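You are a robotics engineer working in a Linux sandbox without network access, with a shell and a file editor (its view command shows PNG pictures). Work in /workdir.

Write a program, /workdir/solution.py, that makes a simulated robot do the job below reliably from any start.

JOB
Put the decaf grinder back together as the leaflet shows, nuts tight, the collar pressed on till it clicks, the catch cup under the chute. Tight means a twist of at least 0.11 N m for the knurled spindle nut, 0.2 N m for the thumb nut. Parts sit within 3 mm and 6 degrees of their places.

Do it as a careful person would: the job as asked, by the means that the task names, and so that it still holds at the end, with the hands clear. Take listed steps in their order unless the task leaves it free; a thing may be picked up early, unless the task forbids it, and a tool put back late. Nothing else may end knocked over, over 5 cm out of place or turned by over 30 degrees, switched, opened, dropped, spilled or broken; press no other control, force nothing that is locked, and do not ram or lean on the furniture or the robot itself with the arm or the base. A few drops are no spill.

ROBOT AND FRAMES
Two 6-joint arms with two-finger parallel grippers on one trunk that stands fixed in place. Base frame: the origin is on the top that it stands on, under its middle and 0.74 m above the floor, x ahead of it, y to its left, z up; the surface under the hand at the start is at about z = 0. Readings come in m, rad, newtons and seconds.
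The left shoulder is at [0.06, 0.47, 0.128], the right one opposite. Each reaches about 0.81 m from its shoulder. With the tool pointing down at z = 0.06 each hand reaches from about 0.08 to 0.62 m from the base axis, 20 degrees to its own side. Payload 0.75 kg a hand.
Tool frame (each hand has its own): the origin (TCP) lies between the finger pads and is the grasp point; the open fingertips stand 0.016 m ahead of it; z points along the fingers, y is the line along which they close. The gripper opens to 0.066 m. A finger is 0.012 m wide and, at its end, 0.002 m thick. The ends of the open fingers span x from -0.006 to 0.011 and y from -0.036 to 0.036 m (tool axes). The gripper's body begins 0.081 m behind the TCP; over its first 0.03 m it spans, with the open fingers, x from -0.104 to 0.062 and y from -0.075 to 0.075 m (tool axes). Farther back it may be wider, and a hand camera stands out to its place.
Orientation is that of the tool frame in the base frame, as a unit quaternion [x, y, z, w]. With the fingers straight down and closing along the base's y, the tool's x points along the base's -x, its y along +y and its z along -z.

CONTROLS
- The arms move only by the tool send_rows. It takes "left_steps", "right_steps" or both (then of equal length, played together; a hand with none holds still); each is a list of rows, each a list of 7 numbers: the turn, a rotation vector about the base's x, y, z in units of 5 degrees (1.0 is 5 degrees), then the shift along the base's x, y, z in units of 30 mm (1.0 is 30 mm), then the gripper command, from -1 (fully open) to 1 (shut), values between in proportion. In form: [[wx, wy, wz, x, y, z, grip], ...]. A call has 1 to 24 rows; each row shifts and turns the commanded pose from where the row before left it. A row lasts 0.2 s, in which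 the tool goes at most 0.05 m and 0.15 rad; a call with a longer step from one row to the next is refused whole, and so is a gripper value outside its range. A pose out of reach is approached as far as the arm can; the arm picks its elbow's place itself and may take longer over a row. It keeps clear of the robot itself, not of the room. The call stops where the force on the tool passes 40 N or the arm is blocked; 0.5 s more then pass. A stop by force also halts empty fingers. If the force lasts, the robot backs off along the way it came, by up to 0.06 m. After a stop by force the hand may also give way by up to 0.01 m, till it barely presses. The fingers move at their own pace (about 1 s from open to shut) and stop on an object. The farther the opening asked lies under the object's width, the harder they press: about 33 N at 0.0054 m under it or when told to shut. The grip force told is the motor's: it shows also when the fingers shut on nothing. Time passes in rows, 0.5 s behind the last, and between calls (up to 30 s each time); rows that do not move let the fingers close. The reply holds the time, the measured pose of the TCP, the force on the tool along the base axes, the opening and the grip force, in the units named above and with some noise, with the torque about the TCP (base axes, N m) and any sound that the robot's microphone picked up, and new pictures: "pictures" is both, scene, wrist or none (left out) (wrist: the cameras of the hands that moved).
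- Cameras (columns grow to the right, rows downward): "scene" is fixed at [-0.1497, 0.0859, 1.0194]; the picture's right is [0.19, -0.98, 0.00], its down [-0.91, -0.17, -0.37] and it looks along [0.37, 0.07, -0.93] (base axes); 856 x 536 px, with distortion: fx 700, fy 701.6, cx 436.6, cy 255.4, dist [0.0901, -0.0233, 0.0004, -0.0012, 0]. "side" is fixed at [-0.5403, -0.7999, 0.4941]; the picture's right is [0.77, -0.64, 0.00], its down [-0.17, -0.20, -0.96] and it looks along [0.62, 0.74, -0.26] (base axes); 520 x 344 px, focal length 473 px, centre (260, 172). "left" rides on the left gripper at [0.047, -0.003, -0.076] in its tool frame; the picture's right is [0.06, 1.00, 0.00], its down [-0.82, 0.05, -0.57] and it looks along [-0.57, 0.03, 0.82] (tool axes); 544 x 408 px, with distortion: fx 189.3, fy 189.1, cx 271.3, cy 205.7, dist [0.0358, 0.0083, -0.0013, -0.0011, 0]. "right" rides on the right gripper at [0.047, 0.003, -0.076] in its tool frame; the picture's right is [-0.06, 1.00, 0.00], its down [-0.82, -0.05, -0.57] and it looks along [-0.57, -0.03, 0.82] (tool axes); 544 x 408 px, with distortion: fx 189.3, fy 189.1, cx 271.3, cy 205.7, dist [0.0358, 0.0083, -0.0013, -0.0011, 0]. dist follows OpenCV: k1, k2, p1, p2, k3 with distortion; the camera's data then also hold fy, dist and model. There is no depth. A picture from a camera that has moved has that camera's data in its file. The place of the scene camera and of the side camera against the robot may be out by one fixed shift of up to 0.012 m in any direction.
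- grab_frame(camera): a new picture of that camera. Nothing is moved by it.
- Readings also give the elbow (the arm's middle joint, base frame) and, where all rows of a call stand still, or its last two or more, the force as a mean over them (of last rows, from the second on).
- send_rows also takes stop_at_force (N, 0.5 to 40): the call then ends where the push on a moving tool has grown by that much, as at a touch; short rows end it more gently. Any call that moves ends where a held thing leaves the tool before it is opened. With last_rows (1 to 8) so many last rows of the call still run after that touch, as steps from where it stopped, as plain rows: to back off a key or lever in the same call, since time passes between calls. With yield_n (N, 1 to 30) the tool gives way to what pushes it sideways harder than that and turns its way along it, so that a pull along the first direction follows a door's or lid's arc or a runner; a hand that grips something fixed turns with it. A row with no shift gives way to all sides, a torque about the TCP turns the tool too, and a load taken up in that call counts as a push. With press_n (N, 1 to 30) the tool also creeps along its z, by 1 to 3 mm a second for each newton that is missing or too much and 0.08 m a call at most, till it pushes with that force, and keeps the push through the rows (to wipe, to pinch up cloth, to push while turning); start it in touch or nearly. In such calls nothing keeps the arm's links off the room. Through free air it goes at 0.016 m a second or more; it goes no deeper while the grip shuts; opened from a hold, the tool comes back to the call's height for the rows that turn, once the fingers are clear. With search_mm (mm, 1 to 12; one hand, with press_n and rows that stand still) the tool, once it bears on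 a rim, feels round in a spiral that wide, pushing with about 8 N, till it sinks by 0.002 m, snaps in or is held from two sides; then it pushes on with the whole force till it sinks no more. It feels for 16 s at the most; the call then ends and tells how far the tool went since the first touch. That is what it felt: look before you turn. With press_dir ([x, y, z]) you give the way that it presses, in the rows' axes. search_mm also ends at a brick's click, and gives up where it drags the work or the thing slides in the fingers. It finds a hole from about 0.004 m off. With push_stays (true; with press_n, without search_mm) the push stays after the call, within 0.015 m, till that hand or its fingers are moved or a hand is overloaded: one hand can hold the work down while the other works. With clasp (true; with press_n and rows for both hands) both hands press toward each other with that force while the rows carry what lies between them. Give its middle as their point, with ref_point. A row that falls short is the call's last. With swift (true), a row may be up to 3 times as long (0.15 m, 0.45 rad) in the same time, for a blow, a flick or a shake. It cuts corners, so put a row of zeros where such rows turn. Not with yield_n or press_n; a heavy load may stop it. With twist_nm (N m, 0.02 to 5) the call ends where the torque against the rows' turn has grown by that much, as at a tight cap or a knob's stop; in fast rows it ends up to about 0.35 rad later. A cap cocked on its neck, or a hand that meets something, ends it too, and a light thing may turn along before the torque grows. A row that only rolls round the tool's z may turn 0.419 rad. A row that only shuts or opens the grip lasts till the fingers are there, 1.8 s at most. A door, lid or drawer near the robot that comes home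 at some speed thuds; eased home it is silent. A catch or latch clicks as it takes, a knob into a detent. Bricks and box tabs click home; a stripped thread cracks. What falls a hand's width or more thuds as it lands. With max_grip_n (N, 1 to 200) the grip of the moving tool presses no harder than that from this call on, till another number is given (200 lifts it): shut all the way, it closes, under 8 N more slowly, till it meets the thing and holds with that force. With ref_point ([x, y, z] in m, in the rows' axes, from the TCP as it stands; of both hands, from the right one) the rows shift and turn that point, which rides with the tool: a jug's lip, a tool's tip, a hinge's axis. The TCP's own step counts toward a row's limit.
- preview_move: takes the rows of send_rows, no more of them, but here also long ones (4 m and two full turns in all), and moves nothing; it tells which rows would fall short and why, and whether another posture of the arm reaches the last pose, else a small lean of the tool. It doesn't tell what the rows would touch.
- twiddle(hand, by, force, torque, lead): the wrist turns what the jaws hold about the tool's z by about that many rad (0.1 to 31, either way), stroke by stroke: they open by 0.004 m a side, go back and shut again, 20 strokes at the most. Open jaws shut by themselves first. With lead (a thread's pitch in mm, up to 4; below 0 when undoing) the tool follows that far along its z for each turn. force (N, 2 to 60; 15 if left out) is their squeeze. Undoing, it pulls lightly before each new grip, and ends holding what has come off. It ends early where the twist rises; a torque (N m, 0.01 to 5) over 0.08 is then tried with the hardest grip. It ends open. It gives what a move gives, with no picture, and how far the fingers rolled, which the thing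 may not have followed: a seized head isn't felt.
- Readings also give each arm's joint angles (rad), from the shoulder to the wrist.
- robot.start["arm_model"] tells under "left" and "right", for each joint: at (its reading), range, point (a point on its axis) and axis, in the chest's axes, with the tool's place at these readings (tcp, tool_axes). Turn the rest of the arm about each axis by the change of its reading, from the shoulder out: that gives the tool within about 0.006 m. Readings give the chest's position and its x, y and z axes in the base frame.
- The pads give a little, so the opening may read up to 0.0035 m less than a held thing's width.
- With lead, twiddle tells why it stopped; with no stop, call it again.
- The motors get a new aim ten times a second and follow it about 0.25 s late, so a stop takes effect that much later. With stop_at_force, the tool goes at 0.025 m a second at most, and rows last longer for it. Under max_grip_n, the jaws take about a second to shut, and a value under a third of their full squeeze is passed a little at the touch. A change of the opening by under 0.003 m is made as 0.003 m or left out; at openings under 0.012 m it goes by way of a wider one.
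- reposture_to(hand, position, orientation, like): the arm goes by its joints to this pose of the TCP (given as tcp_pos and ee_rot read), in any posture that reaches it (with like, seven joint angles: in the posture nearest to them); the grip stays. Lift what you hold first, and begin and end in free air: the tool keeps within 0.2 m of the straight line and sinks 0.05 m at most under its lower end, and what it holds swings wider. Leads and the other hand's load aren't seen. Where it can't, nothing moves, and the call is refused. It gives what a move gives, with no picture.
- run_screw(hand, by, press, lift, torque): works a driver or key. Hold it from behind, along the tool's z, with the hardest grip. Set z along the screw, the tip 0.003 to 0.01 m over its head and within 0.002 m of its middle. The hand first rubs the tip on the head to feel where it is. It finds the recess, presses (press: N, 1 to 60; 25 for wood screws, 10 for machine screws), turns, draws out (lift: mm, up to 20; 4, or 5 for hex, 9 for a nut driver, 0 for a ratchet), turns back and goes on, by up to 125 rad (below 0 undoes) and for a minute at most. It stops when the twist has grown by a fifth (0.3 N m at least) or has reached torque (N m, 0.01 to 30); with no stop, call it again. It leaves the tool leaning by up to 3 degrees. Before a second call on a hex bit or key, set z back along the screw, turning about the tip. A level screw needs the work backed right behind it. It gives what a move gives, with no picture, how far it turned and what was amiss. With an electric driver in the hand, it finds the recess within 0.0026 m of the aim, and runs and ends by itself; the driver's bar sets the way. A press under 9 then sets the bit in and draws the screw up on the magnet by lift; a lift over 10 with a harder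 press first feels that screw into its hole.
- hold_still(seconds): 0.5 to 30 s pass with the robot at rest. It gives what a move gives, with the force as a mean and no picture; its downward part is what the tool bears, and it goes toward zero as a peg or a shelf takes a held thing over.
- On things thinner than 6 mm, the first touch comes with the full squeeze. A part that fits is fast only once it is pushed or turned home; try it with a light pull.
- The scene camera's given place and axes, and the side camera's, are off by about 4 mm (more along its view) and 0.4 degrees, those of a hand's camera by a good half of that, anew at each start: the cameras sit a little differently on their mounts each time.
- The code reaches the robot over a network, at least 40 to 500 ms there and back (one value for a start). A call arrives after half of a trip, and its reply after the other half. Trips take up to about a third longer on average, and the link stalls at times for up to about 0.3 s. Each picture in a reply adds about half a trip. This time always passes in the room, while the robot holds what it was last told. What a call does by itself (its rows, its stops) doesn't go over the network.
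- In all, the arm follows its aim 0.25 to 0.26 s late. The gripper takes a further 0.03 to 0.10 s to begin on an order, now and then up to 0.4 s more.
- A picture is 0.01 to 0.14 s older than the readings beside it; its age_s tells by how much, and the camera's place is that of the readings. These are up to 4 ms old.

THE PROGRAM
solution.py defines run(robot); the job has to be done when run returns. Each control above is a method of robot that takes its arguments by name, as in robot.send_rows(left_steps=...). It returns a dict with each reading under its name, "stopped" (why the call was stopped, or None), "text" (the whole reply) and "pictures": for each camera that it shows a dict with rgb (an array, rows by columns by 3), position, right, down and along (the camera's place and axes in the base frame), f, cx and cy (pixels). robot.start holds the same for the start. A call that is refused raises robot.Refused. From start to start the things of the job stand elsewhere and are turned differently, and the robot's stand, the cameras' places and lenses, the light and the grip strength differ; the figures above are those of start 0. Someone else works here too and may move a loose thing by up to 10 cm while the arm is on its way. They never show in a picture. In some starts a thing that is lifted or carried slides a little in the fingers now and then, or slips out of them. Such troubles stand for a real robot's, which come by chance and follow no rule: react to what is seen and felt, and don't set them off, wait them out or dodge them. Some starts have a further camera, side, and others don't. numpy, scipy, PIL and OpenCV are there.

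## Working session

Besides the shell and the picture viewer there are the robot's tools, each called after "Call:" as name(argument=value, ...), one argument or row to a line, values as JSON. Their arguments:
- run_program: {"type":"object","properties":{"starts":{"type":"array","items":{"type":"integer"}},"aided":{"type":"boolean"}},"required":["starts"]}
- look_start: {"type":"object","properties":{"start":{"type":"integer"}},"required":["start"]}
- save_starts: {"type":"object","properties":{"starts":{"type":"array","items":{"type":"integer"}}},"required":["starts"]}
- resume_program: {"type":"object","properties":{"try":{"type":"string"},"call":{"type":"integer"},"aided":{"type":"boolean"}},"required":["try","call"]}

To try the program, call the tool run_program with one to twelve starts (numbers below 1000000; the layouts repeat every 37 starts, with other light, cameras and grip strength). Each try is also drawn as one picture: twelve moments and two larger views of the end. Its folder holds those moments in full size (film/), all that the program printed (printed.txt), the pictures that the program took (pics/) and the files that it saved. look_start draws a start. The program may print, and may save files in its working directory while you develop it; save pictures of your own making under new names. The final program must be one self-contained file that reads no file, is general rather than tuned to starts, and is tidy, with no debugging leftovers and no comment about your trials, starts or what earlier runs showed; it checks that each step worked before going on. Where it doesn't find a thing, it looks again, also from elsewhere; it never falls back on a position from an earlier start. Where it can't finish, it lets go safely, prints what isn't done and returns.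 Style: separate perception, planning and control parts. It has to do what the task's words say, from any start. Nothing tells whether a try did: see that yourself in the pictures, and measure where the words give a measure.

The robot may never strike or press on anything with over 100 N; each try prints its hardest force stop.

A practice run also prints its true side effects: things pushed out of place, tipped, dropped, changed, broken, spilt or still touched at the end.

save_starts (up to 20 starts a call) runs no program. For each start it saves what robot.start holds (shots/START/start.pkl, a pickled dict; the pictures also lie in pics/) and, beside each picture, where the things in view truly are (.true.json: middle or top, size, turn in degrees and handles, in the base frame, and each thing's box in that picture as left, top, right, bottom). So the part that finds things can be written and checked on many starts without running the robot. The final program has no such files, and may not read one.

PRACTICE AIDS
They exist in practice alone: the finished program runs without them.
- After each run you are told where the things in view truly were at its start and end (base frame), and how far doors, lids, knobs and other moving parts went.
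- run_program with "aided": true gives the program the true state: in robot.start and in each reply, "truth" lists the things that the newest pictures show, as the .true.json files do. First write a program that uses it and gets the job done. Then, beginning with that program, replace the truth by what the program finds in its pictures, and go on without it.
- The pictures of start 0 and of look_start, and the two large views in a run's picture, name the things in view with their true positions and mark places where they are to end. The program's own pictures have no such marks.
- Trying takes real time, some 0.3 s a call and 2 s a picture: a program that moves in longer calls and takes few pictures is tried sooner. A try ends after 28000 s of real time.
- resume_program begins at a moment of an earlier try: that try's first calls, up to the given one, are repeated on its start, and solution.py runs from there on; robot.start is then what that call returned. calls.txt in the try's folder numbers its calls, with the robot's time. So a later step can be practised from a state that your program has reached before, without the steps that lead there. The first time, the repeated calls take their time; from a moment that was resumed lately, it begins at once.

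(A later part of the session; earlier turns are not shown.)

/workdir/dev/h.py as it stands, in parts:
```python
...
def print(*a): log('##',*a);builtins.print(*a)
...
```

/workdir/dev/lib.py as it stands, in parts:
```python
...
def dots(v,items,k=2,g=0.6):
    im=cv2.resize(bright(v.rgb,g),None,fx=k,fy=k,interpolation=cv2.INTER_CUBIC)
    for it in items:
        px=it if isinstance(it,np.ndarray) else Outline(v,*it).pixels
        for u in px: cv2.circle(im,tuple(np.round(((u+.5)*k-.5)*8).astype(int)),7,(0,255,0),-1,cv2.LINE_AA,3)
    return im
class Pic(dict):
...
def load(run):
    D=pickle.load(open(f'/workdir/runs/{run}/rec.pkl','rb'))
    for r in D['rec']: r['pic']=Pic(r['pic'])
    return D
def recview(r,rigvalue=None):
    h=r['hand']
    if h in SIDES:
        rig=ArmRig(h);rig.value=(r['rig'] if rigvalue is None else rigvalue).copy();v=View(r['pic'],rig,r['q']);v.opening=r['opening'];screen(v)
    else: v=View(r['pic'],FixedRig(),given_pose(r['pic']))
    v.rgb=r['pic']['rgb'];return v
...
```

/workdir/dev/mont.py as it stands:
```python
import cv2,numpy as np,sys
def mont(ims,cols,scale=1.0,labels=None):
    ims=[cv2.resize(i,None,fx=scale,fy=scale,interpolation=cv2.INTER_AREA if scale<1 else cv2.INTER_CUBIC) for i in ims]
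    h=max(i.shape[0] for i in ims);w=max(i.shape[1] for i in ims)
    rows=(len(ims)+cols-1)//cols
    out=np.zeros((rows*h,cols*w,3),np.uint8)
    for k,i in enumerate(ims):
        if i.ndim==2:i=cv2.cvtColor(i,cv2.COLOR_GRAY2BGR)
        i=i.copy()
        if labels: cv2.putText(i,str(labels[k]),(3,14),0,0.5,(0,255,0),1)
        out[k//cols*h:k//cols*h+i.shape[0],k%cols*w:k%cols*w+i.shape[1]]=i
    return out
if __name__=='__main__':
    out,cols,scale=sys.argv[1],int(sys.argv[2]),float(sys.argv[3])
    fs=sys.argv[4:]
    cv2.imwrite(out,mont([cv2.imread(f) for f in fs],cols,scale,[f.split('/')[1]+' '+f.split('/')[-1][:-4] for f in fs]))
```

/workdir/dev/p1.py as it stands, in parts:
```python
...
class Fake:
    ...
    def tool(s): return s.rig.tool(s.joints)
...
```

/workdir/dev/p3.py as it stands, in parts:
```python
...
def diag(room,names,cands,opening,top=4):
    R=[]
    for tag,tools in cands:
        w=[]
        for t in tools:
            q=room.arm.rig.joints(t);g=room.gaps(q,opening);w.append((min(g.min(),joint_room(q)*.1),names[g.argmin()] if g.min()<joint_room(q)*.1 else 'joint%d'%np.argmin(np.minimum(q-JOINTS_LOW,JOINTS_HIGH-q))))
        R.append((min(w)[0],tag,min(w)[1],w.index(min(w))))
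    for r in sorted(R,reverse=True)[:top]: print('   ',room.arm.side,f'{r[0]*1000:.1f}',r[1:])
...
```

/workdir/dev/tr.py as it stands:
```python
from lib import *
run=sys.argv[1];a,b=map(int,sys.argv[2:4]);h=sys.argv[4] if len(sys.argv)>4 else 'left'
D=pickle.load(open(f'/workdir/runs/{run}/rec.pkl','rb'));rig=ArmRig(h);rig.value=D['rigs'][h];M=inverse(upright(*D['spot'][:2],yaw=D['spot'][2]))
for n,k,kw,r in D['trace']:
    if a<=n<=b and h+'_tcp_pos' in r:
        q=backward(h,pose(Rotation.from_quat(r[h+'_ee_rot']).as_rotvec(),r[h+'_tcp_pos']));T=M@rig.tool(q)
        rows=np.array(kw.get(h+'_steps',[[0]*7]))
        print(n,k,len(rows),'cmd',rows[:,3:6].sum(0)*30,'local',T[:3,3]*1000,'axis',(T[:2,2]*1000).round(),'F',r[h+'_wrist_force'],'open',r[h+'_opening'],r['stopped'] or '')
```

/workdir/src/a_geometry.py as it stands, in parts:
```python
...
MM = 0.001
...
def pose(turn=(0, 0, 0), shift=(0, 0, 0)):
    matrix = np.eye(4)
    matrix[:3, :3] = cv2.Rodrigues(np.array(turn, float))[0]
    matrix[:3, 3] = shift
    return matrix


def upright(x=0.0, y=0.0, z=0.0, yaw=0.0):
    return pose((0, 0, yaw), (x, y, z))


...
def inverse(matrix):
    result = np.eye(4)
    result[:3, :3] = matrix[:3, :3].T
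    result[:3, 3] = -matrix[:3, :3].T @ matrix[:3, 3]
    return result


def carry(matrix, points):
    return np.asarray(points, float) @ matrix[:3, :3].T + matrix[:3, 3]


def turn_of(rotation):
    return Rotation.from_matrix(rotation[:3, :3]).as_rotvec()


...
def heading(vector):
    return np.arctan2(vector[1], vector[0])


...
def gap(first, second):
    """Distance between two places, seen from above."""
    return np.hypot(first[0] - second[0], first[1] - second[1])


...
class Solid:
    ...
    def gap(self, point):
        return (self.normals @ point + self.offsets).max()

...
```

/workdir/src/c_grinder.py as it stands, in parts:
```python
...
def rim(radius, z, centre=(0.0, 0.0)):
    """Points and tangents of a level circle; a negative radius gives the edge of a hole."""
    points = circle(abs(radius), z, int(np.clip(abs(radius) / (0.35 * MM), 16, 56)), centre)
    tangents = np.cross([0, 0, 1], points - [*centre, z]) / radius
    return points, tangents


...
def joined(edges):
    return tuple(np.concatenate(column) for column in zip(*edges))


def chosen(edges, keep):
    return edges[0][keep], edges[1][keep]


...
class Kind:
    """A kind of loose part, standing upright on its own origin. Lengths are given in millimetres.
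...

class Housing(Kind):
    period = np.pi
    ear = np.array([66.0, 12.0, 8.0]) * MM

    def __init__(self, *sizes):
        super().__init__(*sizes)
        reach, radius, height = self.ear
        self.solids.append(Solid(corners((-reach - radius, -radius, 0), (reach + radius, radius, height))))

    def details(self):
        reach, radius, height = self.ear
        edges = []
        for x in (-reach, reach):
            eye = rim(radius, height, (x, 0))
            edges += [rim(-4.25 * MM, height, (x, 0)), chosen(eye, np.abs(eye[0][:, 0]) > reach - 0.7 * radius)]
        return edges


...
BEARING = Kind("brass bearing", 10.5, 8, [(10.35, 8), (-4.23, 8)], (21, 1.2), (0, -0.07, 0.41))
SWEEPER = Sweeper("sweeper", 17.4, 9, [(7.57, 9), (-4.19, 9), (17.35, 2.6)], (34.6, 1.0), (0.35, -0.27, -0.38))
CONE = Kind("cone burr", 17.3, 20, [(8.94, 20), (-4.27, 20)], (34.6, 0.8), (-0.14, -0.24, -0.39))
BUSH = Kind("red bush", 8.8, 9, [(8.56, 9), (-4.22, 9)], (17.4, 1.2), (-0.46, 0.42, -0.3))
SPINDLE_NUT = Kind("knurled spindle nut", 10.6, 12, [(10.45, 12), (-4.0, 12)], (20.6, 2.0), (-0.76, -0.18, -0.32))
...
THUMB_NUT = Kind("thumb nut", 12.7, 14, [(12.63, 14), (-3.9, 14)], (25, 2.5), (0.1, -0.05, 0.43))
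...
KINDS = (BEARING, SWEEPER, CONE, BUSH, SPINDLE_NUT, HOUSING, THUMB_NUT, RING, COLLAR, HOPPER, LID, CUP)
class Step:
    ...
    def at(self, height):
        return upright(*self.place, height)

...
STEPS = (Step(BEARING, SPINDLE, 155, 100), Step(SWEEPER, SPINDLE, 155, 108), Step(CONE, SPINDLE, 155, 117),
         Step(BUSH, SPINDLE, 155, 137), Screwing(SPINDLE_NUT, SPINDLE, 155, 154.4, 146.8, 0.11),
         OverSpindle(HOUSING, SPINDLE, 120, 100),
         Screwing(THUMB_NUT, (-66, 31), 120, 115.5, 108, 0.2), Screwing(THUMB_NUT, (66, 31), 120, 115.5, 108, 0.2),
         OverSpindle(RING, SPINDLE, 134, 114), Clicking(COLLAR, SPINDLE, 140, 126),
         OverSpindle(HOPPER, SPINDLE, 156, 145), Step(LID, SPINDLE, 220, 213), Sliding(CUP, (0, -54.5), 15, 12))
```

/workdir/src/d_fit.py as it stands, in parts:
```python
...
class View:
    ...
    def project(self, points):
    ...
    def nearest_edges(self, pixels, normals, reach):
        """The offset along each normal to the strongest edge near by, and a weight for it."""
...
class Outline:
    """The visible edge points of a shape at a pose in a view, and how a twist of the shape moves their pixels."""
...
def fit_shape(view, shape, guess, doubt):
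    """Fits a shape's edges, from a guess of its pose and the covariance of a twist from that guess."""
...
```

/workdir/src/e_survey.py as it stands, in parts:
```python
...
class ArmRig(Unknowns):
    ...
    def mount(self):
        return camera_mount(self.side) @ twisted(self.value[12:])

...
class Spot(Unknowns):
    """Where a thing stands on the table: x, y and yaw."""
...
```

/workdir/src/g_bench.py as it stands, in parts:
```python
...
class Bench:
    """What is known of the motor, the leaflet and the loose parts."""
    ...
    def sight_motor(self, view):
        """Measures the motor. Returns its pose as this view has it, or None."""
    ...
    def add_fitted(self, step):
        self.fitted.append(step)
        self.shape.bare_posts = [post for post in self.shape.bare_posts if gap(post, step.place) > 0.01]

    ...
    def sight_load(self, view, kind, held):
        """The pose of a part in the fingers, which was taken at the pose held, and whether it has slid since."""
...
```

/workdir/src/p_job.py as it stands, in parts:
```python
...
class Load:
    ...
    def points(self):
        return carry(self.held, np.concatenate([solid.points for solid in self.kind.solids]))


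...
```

```bash
cd /workdir && awk '/== brass/,/== sweeper/' runs/031_start15/log.txt | cut -c1-170 | grep -v "stock\|plan"; awk '/== red bush/,/== knurled/' runs/031_start11/log.txt | cut -c1-170| grep -v "stock\|plan"; python3 dev/tr.py 031_start15 56 85 | cut -c1-130
```

```text
== brass bearing call 4 real 4s
  56 load q 0.88 0.86 px 0.8 [ -6. -21.  -0.  -1.  -0.   2.] 0.0205  
  56 motor q 0.92 share 0.62 moved [-1.4 -0.2 -0.1 -0.2]
  58 load q 0.90 0.88 px 0.8 [ -8. -34.   0.  -1.  -0.   1.] 0.0205  
  58 motor q 0.90 share 0.57 moved [-0.3 -0.3 -0.  -0. ]
  70 lower False foot 155.9 goal 100.0 F [ 11.1 -16.4   6.4]
  73 load q 0.90 0.88 px 0.7 [ -9. -36.   0.  -0.  -0.   0.] 0.0205  
  73 motor q 0.93 share 0.56 moved [-1.4  0.1  0.1 -0.2]
  85 lower False foot 155.7 goal 100.0 F [ 11.  -17.5   6.3]
  93 lower False foot 153.9 goal 100.0 F [  8.9 -13.6   4.6]
  96 load q 0.89 0.91 px 0.7 [ -3. -16.   0.  -1.  -0.   1.] 0.0205  
  96 motor q 0.92 share 0.57 moved [ 2.  -0.1  0.2 -0.1]
  109 lower False foot 155.8 goal 100.0 F [  9.3 -14.2   8.3]
  122 lower False foot 158.3 goal 100.0 F [  8.3 -11.4   4.6]
  136 lower False foot 157.0 goal 100.0 F [ 10.9 -15.8   8.3]
  139 load q 0.91 0.88 px 0.6 [ -4. -18.   0.  -0.  -0.   0.] 0.0205  
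  139 motor q 0.95 share 0.57 moved [-1.3 -0.2  0.1  0. ]
  151 lower False foot 156.5 goal 100.0 F [  9.8 -13.    8.8]
  173 lower True foot 102.1 goal 100.0 F [ 3.6 -3.7 14.7]
  177 motor q 0.96 share 0.56 moved [ 0.7 -0.2 -0.1 -0. ]
  177 fitted [2.  0.8 4.6] q 0.75 TRUE [0.362, 0.064] local [-0.  30.7] z [0.1, 0.108] tilt 0 yaw 2.0 (age 0)
== sweeper call 177 real 220s
== red bush call 182 real 293s
  195 load q 0.86 0.88 px 0.4 [-2. -6.  0.  1. -1. -2.] 0.0167  
  195 motor q 0.90 share 0.65 moved [ 0.   0.1 -0.2  0. ]
  197 load q 0.84 0.87 px 0.4 [-4. -8.  0.  1. -1. -3.] 0.0167  
  197 motor q 0.90 share 0.64 moved [-0.8 -0.   0.3 -0.1]
  203 lower False foot 153.7 goal 137.0 F [ 4.2 -5.9 16.3]
  206 load q 0.27 0.95 px 2.5 [171. 298.  -0.  -1.   0.  -1.] 0.0167  TRUE [0.315, 0.181] local [-0.9 30.4] z [0.16, 0.176] tilt 20 yaw -88.0 (age 0)
  206 motor q 0.90 share 0.64 moved [ 0.3 -0.2  0.  -0.3]
  223 lower False foot 148.8 goal 137.0 F [-1.9  1.  22.3]
  235 lower False foot 148.4 goal 137.0 F [ 3.5 -2.1 16.8]
  238 load q 0.30 0.94 px 2.4 [173. 302.  -0.  -1.   1.  -1.] 0.0167  TRUE [0.316, 0.18] local [-2.2 31. ] z [0.16, 0.176] tilt 20 yaw -90.0 (age 0)
  238 motor q 0.89 share 0.63 moved [-0.1  0.2 -0.   0. ]
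  247 lower False foot 148.5 goal 137.0 F [-0.2 -0.7 14.9]
  260 lower False foot 147.8 goal 137.0 F [ 0.5 -2.6 18.5]
  267 lower False foot 153.8 goal 137.0 F [ 1.6 -3.5  6. ]
  270 load q 0.33 0.84 px 2.1 [153. 265.  -0.  -1.   1.  -1.] 0.0167  TRUE [0.315, 0.179] local [-1.6 32.2] z [0.164, 0.179] tilt 17 yaw -90.0 (age 0)
  270 motor q 0.92 share 0.63 moved [ 0.4  0.   0.3 -0.1]
  282 lower False foot 147.4 goal 137.0 F [ 0.6 -1.  19.4]
  307 lower True foot 136.2 goal 137.0 F [ 4.1 -3.1 17.9]
  311 motor q 0.90 share 0.63 moved [-0.5 -0.1 -0.  -0.2]
  311 fitted [-0.6  0.3 -1.8] q 0.64 TRUE [0.314, 0.18] local [-0.3 31.6] z [0.137, 0.146] tilt 0 yaw -97.0 (age 0)
== knurled spindle nut call 311 real 507s
57 send_rows 6 cmd [  3.09   1.18 -21.11] local [ -4.61  26.17 181.47] axis [3. 3.] F [2.4, -2.9, 5.5] open 0.0205 
59 send_rows 3 cmd [ 0.2  -0.22 -4.03] local [ -4.74  25.69 178.15] axis [2. 1.] F [1.2, -2.7, 5.4] open 0.0205 
60 send_rows 2 cmd [ 0.01 -0.   -1.16] local [ -4.8   25.29 176.96] axis [5. 1.] F [1.5, -0.6, 4.0] open 0.0205 
61 send_rows 2 cmd [-1.65 -1.16  0.32] local [ -5.31  25.37 175.88] axis [6. 3.] F [3.1, -4.1, 4.5] open 0.0205 
62 send_rows 3 cmd [-1.28  1.41  0.74] local [ -4.38  26.95 173.13] axis [12.  8.] F [-2.6, 2.7, -0.5] open 0.0205 
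63 send_rows 3 cmd [ 1.74 -1.88  4.39] local [ -4.27  26.91 173.71] axis [12.  5.] F [-6.0, 9.1, -3.8] open 0.0205 
64 send_rows 2 cmd [2.12 1.08 0.8 ] local [ -5.19  25.43 175.99] axis [8. 4.] F [-9.9, 13.0, -6.1] open 0.0205 
65 send_rows 2 cmd [-1.95 -1.4  -2.74] local [ -5.58  25.77 176.37] axis [ 6. -0.] F [-2.1, 2.9, 0.2] open 0.0205 
66 send_rows 3 cmd [-0.57  0.21 -0.86] local [ -5.84  26.82 176.4 ] axis [5. 4.] F [-7.6, 9.9, -3.3] open 0.0205 
67 send_rows 3 cmd [1.99 1.63 0.13] local [ -4.66  26.3  175.61] axis [12.  5.] F [-9.1, 12.6, -6.3] open 0.0205 
68 send_rows 1 cmd [-1.91  2.69 15.59] local [ -4.55  25.84 173.67] axis [8. 1.] F [12.7, -17.1, 5.4] open 0.0205 
69 send_rows 1 cmd [ 0.05 -0.03 -1.85] local [ -4.27  25.75 173.57] axis [6. 3.] F [11.6, -16.0, 7.5] open 0.0205 
70 send_rows 1 cmd [ 0.05 -0.03 -1.85] local [ -3.95  26.05 173.45] axis [ 3. -0.] F [11.1, -16.4, 6.4] open 0.0205 
71 send_rows 4 cmd [ 1.83 -2.37 -6.97] local [ -4.31  25.01 180.33] axis [ 2. -1.] F [-9.8, 13.8, -6.4] open 0.0205 
72 send_rows 2 cmd [ 0.05 -0.6   1.4 ] local [ -4.74  24.95 180.84] axis [ 5. -2.] F [-10.8, 15.0, -6.9] open 0.0205 
74 send_rows 2 cmd [-0.16 -0.33 -3.33] local [ -5.15  25.62 180.06] axis [2. 1.] F [-6.7, 6.8, -2.2] open 0.0205 
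75 send_rows 2 cmd [-0.32  0.33 -1.75] local [ -5.29  25.57 178.98] axis [6. 3.] F [-3.5, 3.2, 0.7] open 0.0205 
76 send_rows 3 cmd [-0.02  0.03 -0.58] local [ -5.18  25.95 177.41] axis [9. 5.] F [-0.7, 1.1, 2.0] open 0.0205 
77 send_rows 3 cmd [-1.31 -0.78 -1.3 ] local [ -5.09  25.92 177.11] axis [12.  5.] F [-0.3, 1.2, 1.9] open 0.0205 
78 send_rows 2 cmd [ 0.07 -0.14  0.05] local [ -5.09  25.92 176.91] axis [12.  5.] F [-3.9, 5.9, -0.7] open 0.0205 
79 send_rows 3 cmd [-0.05  0.07 -0.33] local [ -5.09  25.92 176.72] axis [14.  6.] F [-1.4, 1.5, 2.1] open 0.0205 
80 send_rows 2 cmd [-0.02  0.01 -0.14] local [ -5.14  26.15 175.14] axis [16.  6.] F [1.0, -2.6, 4.1] open 0.0205 
81 send_rows 2 cmd [ 0.16 -0.21  0.72] local [ -5.14  26.15 174.94] axis [16.  6.] F [-6.8, 9.9, -3.8] open 0.0205 
82 send_rows 2 cmd [-0.03  0.05  0.13] local [ -5.24  26.19 174.94] axis [16.  6.] F [-6.4, 10.1, -4.0] open 0.0205 
83 send_rows 1 cmd [-1.89  2.66 15.79] local [ -4.73  26.22 173.25] axis [21.  7.] F [11.6, -17.4, 5.3] open 0.0205 
84 send_rows 1 cmd [ 0.03 -0.04 -1.74] local [ -4.6   26.28 173.22] axis [16.  3.] F [11.3, -16.9, 4.5] open 0.0205 
85 send_rows 1 cmd [ 0.03 -0.04 -1.74] local [ -4.47  26.34 173.19] axis [13.  1.] F [11.0, -17.5, 6.3] open 0.0205 
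```

```bash
cd /workdir/dev && cat > a1.py <<'E'
from lib import *
rows=[]
for run in sorted(glob.glob('/workdir/runs/03[01]_start*')):
    D=load(run.split('/')[-1]);seen={}
    for i,r in enumerate(D['rec']):
        if not r['tag'].startswith('look_at_load') or r['fitted']>4: continue
        st=STEPS[r['fitted']];k=st.kind;seen[k]=seen.get(k,0)
        v=recview(r);T=v.rig.tool(r['q']);M=Spot(*r['motor']).pose()
        if gap((T@r['held'])[:3,3],carry(M,[*st.place,0]))>.01: continue
        seen[k]+=1
        if seen[k]>2: continue
        b=Bench();b.motor=Spot(*r['motor'],.002,.015)
        for s in STEPS[:r['fitted']]: b.add_fitted(s)
        v.rig.guess=v.rig.value.copy();v.rig.spread=v.rig.spread*.05
        held,slid=b.sight_load(v,k,r['held']);v.screens+=[(s,inverse(v.rig.mount())@held) for s in k.solids]
        m=b.sight_motor(v)
        t=r['truth'][k.name][0];tm=r['truth']['grinder motor'][0]
        if m is None or t['call']!=r['call']: continue
        T=v.rig.tool(r['q']);est=carry(T@held,[0,0,k.height/2])-carry(m,st.at(st.entry)[:3,3])
        tru=np.array(t['centre'])-carry(upright(*tm['centre'][:2],0,np.radians(tm['yaw'])),st.at(st.entry)[:3,3])
        A=upright(yaw=heading(T[:3,0]))[:3,:3]
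        rows.append((run.split('start')[1],r['fitted'],seen[k],*((est-tru)@A*1000),*((T[:3,:3]@(held-r['held'])[:3,3])@A*1000),t['tilt']))
pickle.dump(rows,open('/tmp/a1.pkl','wb'))
R=np.array(rows,float)
for f in range(5):
    for n in (1,2):
        X=R[(R[:,1]==f)&(R[:,2]==n)];print(STEPS[f].kind.name,n,len(X),'mean',X[:,3:6].mean(0),'sd',X[:,3:6].std(0),'held corr',X[:,6:9].mean(0),X[:,6:9].std(0))
for s in np.unique(R[:,0]): X=R[(R[:,0]==s)&(R[:,2]==2)];print(int(s),'x',X[:,3].round(1),'y',X[:,4].round(1),'z',X[:,5].round(1))
E
export OMP_NUM_THREADS=1 OPENBLAS_NUM_THREADS=1; time python3 a1.py
```

```text
brass bearing 1 20 mean [1.24 0.18 1.42] sd [0.77 0.54 0.77] held corr [ 0.05  0.07 -0.01] [0.3  0.08 0.17]
brass bearing 2 20 mean [1.24 0.35 1.5 ] sd [0.79 0.54 0.9 ] held corr [ 0.06  0.08 -0.01] [0.31 0.07 0.15]
sweeper 1 18 mean [0.96 0.41 1.03] sd [0.6  0.51 0.72] held corr [0.09 0.11 0.09] [0.3  0.06 0.22]
sweeper 2 18 mean [0.98 0.26 1.1 ] sd [0.61 0.55 0.91] held corr [0.09 0.11 0.09] [0.29 0.05 0.2 ]
cone burr 1 18 mean [0.92 0.39 0.92] sd [0.56 0.46 0.55] held corr [-0.1   0.05  0.08] [0.37 0.06 0.21]
cone burr 2 18 mean [0.84 0.4  0.82] sd [0.65 0.53 0.56] held corr [-0.1   0.05  0.08] [0.37 0.06 0.2 ]
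red bush 1 18 mean [0.95 0.32 1.06] sd [0.65 0.54 0.68] held corr [-0.04  0.06 -0.03] [0.17 0.05 0.1 ]
red bush 2 18 mean [1.   0.21 1.19] sd [0.72 0.37 0.63] held corr [-0.04  0.07 -0.04] [0.17 0.06 0.11]
knurled spindle nut 1 17 mean [1.11 0.35 0.53] sd [0.49 0.42 0.83] held corr [ 0.23  0.05 -0.21] [0.24 0.04 0.15]
knurled spindle nut 2 17 mean [1.35 0.26 0.61] sd [0.54 0.4  0.78] held corr [ 0.22  0.04 -0.21] [0.24 0.06 0.15]
0 x [ 0.4 -0.   0.2 -0.3  0. ] y [0.7 0.9 0.9 1.  0.4] z [ 0.7  1.   1.   0.5 -0.9]
1 x [1.  0.7 0.7 1.1 1.4] y [ 0.6  0.1  0.6  0.3 -0.2] z [ 2.1  0.6 -0.1  2.1 -0.4]
2 x [ 1.5  2.7 -0.2 -0.3  1.2] y [1.7 1.6 0.7 0.  0.8] z [1.9 4.2 1.5 1.7 0.3]
3 x [1.2 1.5 1.9 2.5 1.5] y [ 0.4 -0.3 -0.4  0.  -0.1] z [1.6 0.9 1.6 1.9 0.6]
4 x [2.1 1.3 1.2 1.4 1. ] y [0.6 0.6 0.7 0.4 0.4] z [2.4 1.2 0.9 0.6 0.5]
5 x [0.6 1.1 1.5 0.6 1. ] y [ 0.3 -0.1  0.8 -0.4 -0.1] z [1.5 0.5 1.  0.3 0.6]
6 x [ 1.3  1.1 -0.2  1.8  1.4] y [0.6 0.3 0.4 0.9 0.9] z [ 2.3  0.9 -0.4  2.   0.3]
7 x [1.9 1.1 2.  1.1 0.9] y [ 0.3 -0.2 -0.3  0.3  0.5] z [2.4 0.9 1.5 0.7 1.3]
8 x [ 0.4  0.2  0.6 -0.2  1. ] y [-0.1  0.2  0.6  0.2 -0.3] z [ 0.6  0.4  0.4  0.8 -0. ]
9 x [0.1 1.  0.8 0.7 1.3] y [-0.4 -0.5 -0.3 -0.2  0.4] z [0.2 1.  1.4 1.7 0.3]
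10 x [2.8] y [0.2] z [3.3]
11 x [1.1 0.7 0.8 2.1 2.6] y [-0.5 -0.4 -0.1 -0.2  0. ] z [1.3 1.4 0.8 1.8 2.5]
12 x [2.7] y [-0.3] z [3.]
13 x [1.3 1.3 0.9 1.1 1.3] y [1.4 0.8 1.3 0.5 0.9] z [0.6 1.8 1.5 1.2 0.4]
15 x [1.9 1.3 1.4 1.4 2. ] y [0.4 0.3 1.  0.4 0.4] z [2.1 2.  1.2 1.8 1.5]
16 x [ 0.2 -0.2 -0.2  0.8  1.7] y [0.3 0.8 0.5 0.4 0.6] z [1.  1.3 0.6 1.8 1.8]
17 x [0.1 0.5 0.9 1.1] y [ 0.1 -0.3 -0.1 -0.3] z [0.5 0.1 0.3 0.4]
27 x [1.2 1.1 1.3 0.8 2. ] y [ 0.8  0.5  0.9 -0.   0.2] z [1.2 0.6 1.1 0.5 1. ]
35 x [1.7 1.3 1.2 1.1 1.5] y [ 0.3  0.8  0.5  0.3 -0.1] z [0.3 1.2 0.4 0.8 0.5]
36 x [1.2 1.  0.4 1.  1.2] y [-0.3 -0.4 -0.6  0.1 -0.2] z [ 0.9 -0.1  0.3  0.6  0.2]
real	0m24.127s
user	0m23.860s
sys	0m0.813s
```

```bash
cd /workdir/dev && python3 - <<'E'
s=open('a1.py').read()
s=s.replace("rows.append((run.split('start')[1],r['fitted'],seen[k],*((est-tru)@A*1000),*((T[:3,:3]@(held-r['held'])[:3,3])@A*1000),t['tilt']))",
"""e1=carry(T@held,[0,0,k.height/2])-t['centre'];e2=e1-(est-tru)
        rows.append((run.split('start')[1],r['fitted'],seen[k],*((est-tru)@A*1000),*(e1@A*1000),*(e2@A*1000),*(turn_of(m[:3,:3]@upright(yaw=-heading(m[:,0]))[:3,:3])@A*1000),*(T[:3,2]@A*1000)))""")
s=s[:s.index('for f in range(5)')]+"""
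for f in range(5):
    X=R[(R[:,1]==f)&(R[:,2]==2)];print(STEPS[f].kind.name,len(X),'rel',X[:,3:6].mean(0),'part z',X[:,8].mean().round(2),X[:,8].std().round(2),'motor z',X[:,11].mean().round(2),X[:,11].std().round(2),'tilt',X[:,12:14].mean(0),X[:,12:14].std(0))
X=R[R[:,2]==2];print(np.corrcoef(X[:,[3,4,5,8,11,12,13]].T))
"""
open('a2.py','w').write(s)
E
export OMP_NUM_THREADS=1 OPENBLAS_NUM_THREADS=1; python3 a2.py
```

```text
brass bearing 20 rel [1.24 0.35 1.5 ] part z 1.44 0.9 motor z -0.06 0.12 tilt [0.71 0.05] [0.78 0.77]
sweeper 18 rel [0.98 0.26 1.1 ] part z 1.08 0.91 motor z -0.02 0.09 tilt [0.59 0.19] [0.57 0.69]
cone burr 18 rel [0.84 0.4  0.82] part z 0.78 0.5 motor z -0.04 0.13 tilt [0.46 0.03] [0.53 0.63]
red bush 18 rel [1.   0.21 1.19] part z 1.11 0.6 motor z -0.08 0.15 tilt [0.45 0.14] [0.66 0.6 ]
knurled spindle nut 17 rel [1.35 0.26 0.61] part z 0.67 0.71 motor z 0.06 0.13 tilt [-0.13 -0.44] [0.48 0.45]
[[ 1.    0.01  0.55  0.57 -0.04 -0.02 -0.5 ]
 [ 0.01  1.    0.23  0.2  -0.19  0.39  0.15]
 [ 0.55  0.23  1.    0.99 -0.33  0.28 -0.08]
 [ 0.57  0.2   0.99  1.   -0.18  0.18 -0.07]
 [-0.04 -0.19 -0.33 -0.18  1.   -0.65  0.07]
 [-0.02  0.39  0.28  0.18 -0.65  1.    0.1 ]
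 [-0.5   0.15 -0.08 -0.07  0.07  0.1   1.  ]]
```

```bash
cd /workdir/dev && cat > a3.py <<'E'
from lib import *
rows=[]
for run in sorted(glob.glob('/workdir/runs/03[01]_start*')):
    D=load(run.split('/')[-1]);seen={}
    for i,r in enumerate(D['rec']):
        if not r['tag'].startswith('look_at_load'): continue
        st=STEPS[r['fitted']];k=st.kind;seen[st]=seen.get(st,0)
        v=recview(r);T=v.rig.tool(r['q']);M=Spot(*r['motor']).pose()
        if gap((T@r['held'])[:3,3],carry(M,[*st.place,0]))>.04: continue
        seen[st]+=1
        if seen[st]>2: continue
        b=Bench();b.motor=Spot(*r['motor'],.002,.015)
        for s in STEPS[:r['fitted']]: b.add_fitted(s)
        v.rig.guess=v.rig.value.copy();v.rig.spread=v.rig.spread*.05
        held,slid=b.sight_load(v,k,r['held'])
        guess=inverse(v.rig.mount())@held;top=carry(guess,[0,0,k.rims[0,1]]);ray=guess[:3,:3].T@top/np.linalg.norm(top)
        doubt=np.diag(np.square([.003,.003,.01,.0005,.0005,.0005]));doubt[3:,3:]+=.004**2*np.outer(ray,ray)
        f=fit_shape(v,k,guess,doubt);dz=(carry(f.place,[0,0,k.rims[0,1]])-top)@guess[:3,2]
        v.screens+=[(s,inverse(v.rig.mount())@held) for s in k.solids]
        m=b.sight_motor(v)
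        t=min(r['truth'][k.name],key=lambda t:gap(t['centre'],(T@held)[:3,3]));tm=r['truth']['grinder motor'][0]
        if m is None or t['call']!=r['call'] or slid: continue
        T=v.rig.tool(r['q']);est=carry(T@held,[0,0,k.height/2])-carry(m,st.at(st.entry)[:3,3])
        tc=np.r_[t['centre'][:2],(np.sum(t['foot_top_z'])+t['centre'][2])/3]
        tru=tc-carry(upright(*tm['centre'][:2],0,np.radians(tm['yaw'])),st.at(st.entry)[:3,3])
        A=upright(yaw=heading(T[:3,0]))[:3,:3]
        rows.append((run.split('start')[1],r['fitted'],seen[st],*((est-tru)@A*1000),dz*1000,f.quality,np.linalg.norm(top)*1000,*r['q']))
pickle.dump(rows,open('/tmp/a3.pkl','wb'))
R=np.array(rows,float)
for f in range(13):
    X=R[(R[:,1]==f)];print(f'{STEPS[f].kind.name:20s}',len(X),'rel',X[:,3:6].mean(0),X[:,3:6].std(0),f'size dz {X[:,6].mean():.2f} {X[:,6].std():.2f} corr {np.corrcoef(X[:,5],X[:,6])[0,1]:.2f} left {(X[:,5]+X[:,6]).mean():.2f} {(X[:,5]+X[:,6]).std():.2f} q {X[:,7].mean():.2f}')
E
export OMP_NUM_THREADS=1 OPENBLAS_NUM_THREADS=1; python3 a3.py
```

```text
brass bearing        40 rel [1.24 0.26 1.46] [0.78 0.54 0.79] size dz 2.12 1.18 corr -0.53 left 3.58 1.01 q 0.79
sweeper              36 rel [0.97 0.34 1.09] [0.61 0.53 0.76] size dz 1.01 0.98 corr -0.65 left 2.11 0.76 q 0.75
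cone burr            36 rel [0.88 0.39 0.89] [0.61 0.5  0.52] size dz -0.09 0.49 corr -0.69 left 0.81 0.40 q 0.79
red bush             36 rel [0.97 0.26 1.07] [0.68 0.47 0.6 ] size dz -1.14 0.74 corr -0.60 left -0.08 0.61 q 0.78
knurled spindle nut  34 rel [1.23 0.31 0.55] [0.53 0.41 0.78] size dz -3.06 1.35 corr -0.08 left -2.51 1.51 q 0.55
burr housing         34 rel [0.46 0.19 0.16] [0.72 0.59 0.45] size dz -0.73 0.46 corr -0.79 left -0.57 0.30 q 0.78
thumb nut            34 rel [ 1.01 -0.1   0.4 ] [0.69 0.6  0.48] size dz -0.11 1.24 corr -0.20 left 0.29 1.23 q 0.69
thumb nut            30 rel [0.66 0.08 0.41] [0.74 0.71 0.53] size dz -0.16 1.39 corr -0.36 left 0.25 1.30 q 0.72
ring burr            28 rel [0.26 0.27 0.21] [0.73 0.51 0.48] size dz 0.08 0.52 corr -0.59 left 0.29 0.45 q 0.82
grind collar         28 rel [0.32 0.18 0.04] [0.76 0.57 0.57] size dz -0.59 0.63 corr -0.64 left -0.55 0.51 q 0.64
bean hopper          27 rel [0.68 0.6  0.09] [1.46 1.34 0.4 ] size dz -0.53 0.35 corr -0.69 left -0.44 0.30 q 0.75
knobbed lid          24 rel [0.1  0.54 0.18] [0.67 0.63 0.55] size dz -0.63 0.52 corr -0.75 left -0.45 0.38 q 0.68
catch cup            22 rel [-0.48  0.08  0.26] [2.26 0.58 0.62] size dz 1.11 1.04 corr 0.06 left 1.37 1.24 q 0.79
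```

```bash
cd /workdir/dev && cat > a4.py <<'E'
from lib import *
# in-hand pictures with the pose corrected along the ray by the true height
S=[]
for run in sorted(glob.glob('/workdir/runs/03[01]_start*')):
    D=load(run.split('/')[-1]);seen={}
    for i,r in enumerate(D['rec']):
        if not r['tag'].startswith('look_at_load'): continue
        st=STEPS[r['fitted']];k=st.kind;seen[st]=seen.get(st,0)+1
        if seen[st]>1: continue
        v=recview(r);T=v.rig.tool(r['q']);b=Bench();held,slid=b.sight_load(v,k,r['held'])
        t=min(r['truth'][k.name],key=lambda t:gap(t['centre'],(T@held)[:3,3]))
        if t['call']!=r['call'] or slid or t['tilt']>2: continue
        ez=carry(T@held,[0,0,k.height/2])[2]-(np.sum(t['foot_top_z'])+t['centre'][2])/3
        guess=inverse(v.rig.mount())@held;top=carry(guess,[0,0,k.rims[0,1]]);up=guess[:3,2]
        guess=pose(shift=-top*ez/(top@up))@guess
        S.append(dict(kind=k.name,run=run[-10:],r={a:r[a] for a in('pic','rig','q','opening','hand')},guess=guess))
for s in S: s['r']['pic']=dict(s['r']['pic'])
pickle.dump(S,open('/tmp/a4.pkl','wb'))
E
cat > a5.py <<'E'
from lib import *
S=pickle.load(open('/tmp/a4.pkl','rb'));ims=[]
for k in (BEARING,SWEEPER,CONE,BUSH,SPINDLE_NUT,THUMB_NUT):
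    for s in [s for s in S if s['kind']==k.name][1:12:3]:
        s['r']['pic']=Pic(s['r']['pic']);v=recview(s['r']);K=5;im=dots(v,[(k,s['guess'])],k=K)
        c=(v.project(carry(s['guess'],[0,0,k.height/2]))*K).astype(int);ims.append(im[c[1]-165:c[1]+165,c[0]-165:c[0]+165])
cv2.imwrite('v/a.png',mont([ims[4*a+b] for b in range(4) for a in range(6)],6,1,['']*24))
E
export OMP_NUM_THREADS=1 OPENBLAS_NUM_THREADS=1; python3 a4.py && python3 a5.py
```

```text
(no output)
```

View /workdir/dev/v/a.png

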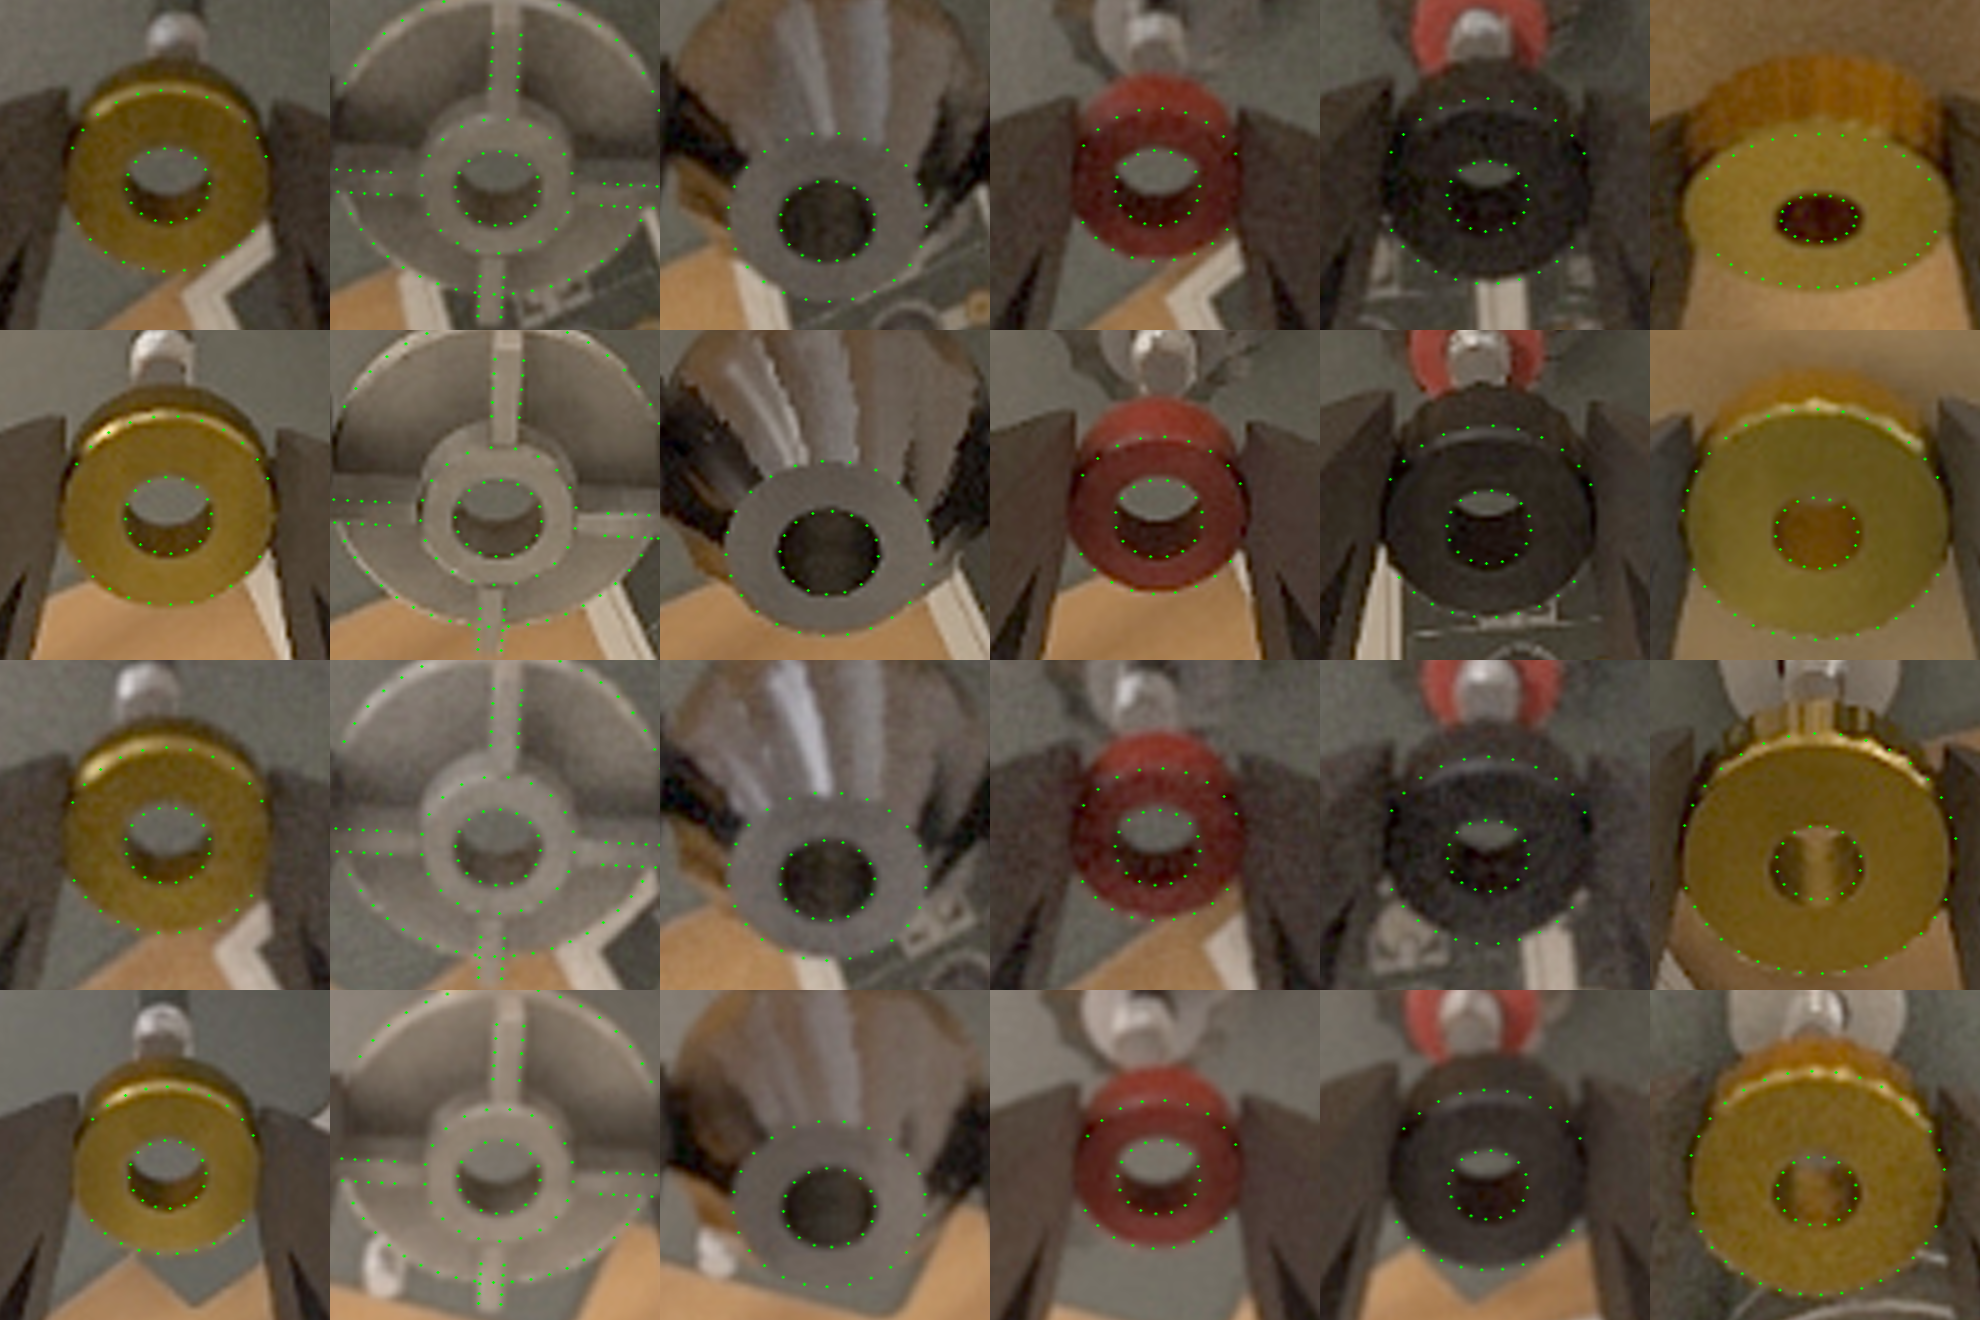

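```bash
cd /workdir && cp -r src /tmp/src_bak2 && python3 - <<'E'
p='src/c_grinder.py';s=open(p).read()
s=s.replace('''class Housing(Kind):
    period = np.pi
''','''class Tube(Kind):
    """A short tube with rounded rims, which are sharp only where they stand against the background."""

    def edges(self, eye):
        (outer, top), (hole, _) = self.rims
        head, foot, mouth, outlet = rim(outer, top), rim(outer, 0.0), rim(hole, top), rim(hole, 0.0)
        facing = head[0][:, :2] @ eye[:2] / outer - outer
        at_top = outlet[0] + (eye - outlet[0]) * top / eye[2]
        return joined([chosen(head, facing < 0), chosen(foot, facing > 0), mouth,
                       chosen(outlet, np.hypot(*at_top[:, :2].T) < -hole - 0.8 * MM)])


class Housing(Kind):
    period = np.pi
''')
for n in ('BEARING','BUSH','SPINDLE_NUT','THUMB_NUT'): s=s.replace(n+' = Kind(',n+' = Tube(')
open(p,'w').write(s)
E
cd dev && cat > a6.py <<'E'
from lib import *
S=pickle.load(open('/tmp/a4.pkl','rb'))
for s in S: s['r']['pic']=Pic(s['r']['pic'])
for k in KINDS:
    if sys.argv[1:] and not any(a in k.name for a in sys.argv[1:]): continue
    A={};DZ=[];SH=[];Q=[]
    for s in S:
        if s['kind']!=k.name: continue
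        v=recview(s['r']);g=s['guess'];top=carry(g,[0,0,k.rims[0,1]]);ray=g[:3,:3].T@top/np.linalg.norm(top)
        doubt=np.diag(np.square([.003,.003,.02,.0005,.0005,.0005]));d0=doubt.copy();d0[3:,3:]-=.00049**2*np.outer(ray,ray);doubt[3:,3:]+=.004**2*np.outer(ray,ray)
        f=fit_shape(v,k,g,d0);SH.append(inverse(upright(yaw=0))[:3,:3]@v.rig.mount()[:3,:3]@(f.place-g)[:3,3]*1000);Q.append(f.quality)
        o=Outline(v,k,f.place);off,tr=v.nearest_edges(o.pixels,o.normals,1.5);eye=inverse(f.place)[:3,3]
        r=np.hypot(*o.points[:,:2].T);radial=np.einsum('ni,ni->n',o.outward_motion[:,3:5],o.points[:,:2]/r[:,None]);c=o.points[:,:2]@eye[:2]/r/np.hypot(*eye[:2])
        for p,rr,a,t,ra,cc in zip(o.points,r,off,tr,radial,c):
            if min(abs(abs(k.rims[:,0])-rr))<1e-6: A.setdefault((round(rr*1000,2),round(p[2]*1000,1),'near' if cc>.4 else 'far' if cc<-.4 else 'side'),[]).append((a/ra*1000,t))
        f2=fit_shape(v,k,g,doubt);DZ.append((carry(f2.place,[0,0,k.rims[0,1]])-top)@g[:3,2]*1000)
    print(k.name,len(DZ),f'dz {np.mean(DZ):.2f} {np.std(DZ):.2f} q {np.mean(Q):.2f} {np.min(Q):.2f} shift',np.mean(SH,0),np.std(SH,0))
    print('   ',' | '.join(f"{a[0]},{a[1]},{a[2]} {np.average(np.array(b)[:,0],weights=np.array(b)[:,1]+1e-6):+.2f} t{np.array(b)[:,1].mean():.1f}" for a,b in sorted(A.items())))
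E
export OMP_NUM_THREADS=1 OPENBLAS_NUM_THREADS=1; python3 a6.py
```

```text
brass bearing 20 dz 2.05 0.64 q 0.75 0.56 shift [ 0.   -0.03 -0.07] [0.12 0.08 0.06]
    4.23,0.0,far +0.78 t0.8 | 4.23,8.0,far +0.27 t1.0 | 4.23,8.0,near +0.25 t1.0 | 4.23,8.0,side +0.11 t0.9 | 10.35,0.0,near +0.18 t1.0 | 10.35,0.0,side -0.39 t1.0 | 10.35,8.0,far +0.05 t0.9 | 10.35,8.0,side +0.13 t0.8
sweeper 18 dz 1.59 1.52 q 0.68 0.46 shift [ 0.14 -0.09 -0.08] [0.16 0.07 0.09]
    4.19,9.0,far +0.44 t1.0 | 4.19,9.0,near +0.07 t0.9 | 4.19,9.0,side +0.23 t1.0 | 7.57,9.0,far +0.23 t0.9 | 7.57,9.0,near +0.21 t0.8 | 7.57,9.0,side -0.11 t0.9 | 17.35,2.6,far +0.12 t0.9 | 17.35,2.6,near +0.21 t1.0 | 17.35,2.6,side -0.13 t0.8
cone burr 18 dz 0.75 0.35 q 0.81 0.68 shift [-0.01 -0.03 -0.05] [0.06 0.03 0.04]
    4.27,20.0,far +0.20 t1.0 | 4.27,20.0,near +0.18 t1.0 | 4.27,20.0,side +0.17 t1.0 | 8.94,20.0,far -0.03 t0.8 | 8.94,20.0,near -0.06 t0.7 | 8.94,20.0,side +0.00 t0.8
red bush 18 dz 0.92 0.86 q 0.75 0.62 shift [ 0.09 -0.02  0.02] [0.08 0.03 0.03]
    4.22,0.0,far +0.89 t0.4 | 4.22,9.0,far +0.30 t0.9 | 4.22,9.0,near +0.19 t1.0 | 4.22,9.0,side -0.07 t0.6 | 8.56,0.0,near -0.09 t1.0 | 8.56,9.0,far -0.12 t1.0 | 8.56,9.0,side +0.23 t0.7
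knurled spindle nut 17 dz -1.69 0.57 q 0.72 0.53 shift [-0.25  0.01 -0.08] [0.07 0.07 0.04]
    4.0,0.0,far +0.75 t0.4 | 4.0,12.0,far +0.36 t0.6 | 4.0,12.0,near +0.28 t0.8 | 4.0,12.0,side +0.03 t0.4 | 10.45,0.0,near -0.43 t1.0 | 10.45,12.0,far -0.51 t1.0 | 10.45,12.0,side -0.33 t1.0
burr housing 17 dz -0.49 0.24 q 0.72 0.61 shift [-0.18  0.02  0.25] [0.12 0.09 0.15]
    24.88,34.0,far +0.07 t1.0 | 24.88,34.0,near +0.01 t0.8 | 24.88,34.0,side +0.10 t0.7 | 28.47,34.0,far -0.14 t0.9 | 28.47,34.0,near +0.03 t1.0 | 28.47,34.0,side -0.10 t1.0
thumb nut 32 dz -2.76 2.90 q 0.58 0.25 shift [-0.15 -0.01 -0.11] [0.2  0.1  0.11]
    3.9,0.0,far +0.49 t0.4 | 3.9,14.0,far +0.33 t0.8 | 3.9,14.0,near +0.26 t0.8 | 3.9,14.0,side +0.36 t0.9 | 12.63,0.0,near -0.01 t0.2 | 12.63,0.0,side +0.29 t0.2 | 12.63,14.0,far -0.19 t0.9 | 12.63,14.0,near -0.10 t1.0 | 12.63,14.0,side -0.12 t0.9
ring burr 14 dz 0.40 0.36 q 0.80 0.66 shift [-0.05 -0.03 -0.12] [0.13 0.02 0.11]
    18.2,28.0,far +0.03 t0.9 | 18.2,28.0,near -0.01 t0.9 | 18.2,28.0,side -0.01 t0.9 | 23.9,28.0,far +0.02 t0.9 | 23.9,28.0,near +0.14 t1.0 | 23.9,28.0,side +0.04 t0.9
grind collar 14 dz -0.60 0.76 q 0.63 0.48 shift [ 0.02 -0.    0.15] [0.13 0.07 0.19]
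    20.1,30.0,far +0.38 t0.7 | 20.1,30.0,near +0.07 t0.8 | 20.1,30.0,side +0.22 t0.5 | 26.0,30.0,far -0.43 t0.9 | 26.0,30.0,near -0.11 t0.7 | 26.0,30.0,side -0.29 t0.5 | 32.7,18.4,far -0.27 t1.0 | 32.7,18.4,near -0.19 t0.7 | 32.7,18.4,side -0.35 t0.9
bean hopper 12 dz 0.03 0.69 q 0.75 0.57 shift [-0.04 -0.02 -0.06] [0.26 0.14 0.36]
    26.15,75.0,far -0.63 t0.9 | 26.15,75.0,near -0.67 t0.9 | 26.15,75.0,side -0.04 t0.7 | 29.0,75.0,far -1.09 t0.9 | 29.0,75.0,near -1.17 t0.7 | 29.0,75.0,side -0.22 t1.0
knobbed lid 14 dz -0.21 0.55 q 0.67 0.48 shift [-0.19  0.02 -0.08] [0.2  0.15 0.09]
    9.7,27.0,far -0.21 t0.7 | 9.7,27.0,near -0.07 t0.6 | 9.7,27.0,side -0.19 t0.4 | 29.25,8.7,far -0.02 t1.0 | 29.25,8.7,near -0.03 t0.8 | 29.25,8.7,side -0.12 t1.0
catch cup 11 dz 1.54 1.30 q 0.71 0.46 shift [ 0.07 -0.15 -0.06] [0.25 0.32 0.16]
    25.15,57.0,far +0.25 t0.8 | 25.15,57.0,near +0.15 t0.9 | 25.15,57.0,side +0.18 t0.9
```

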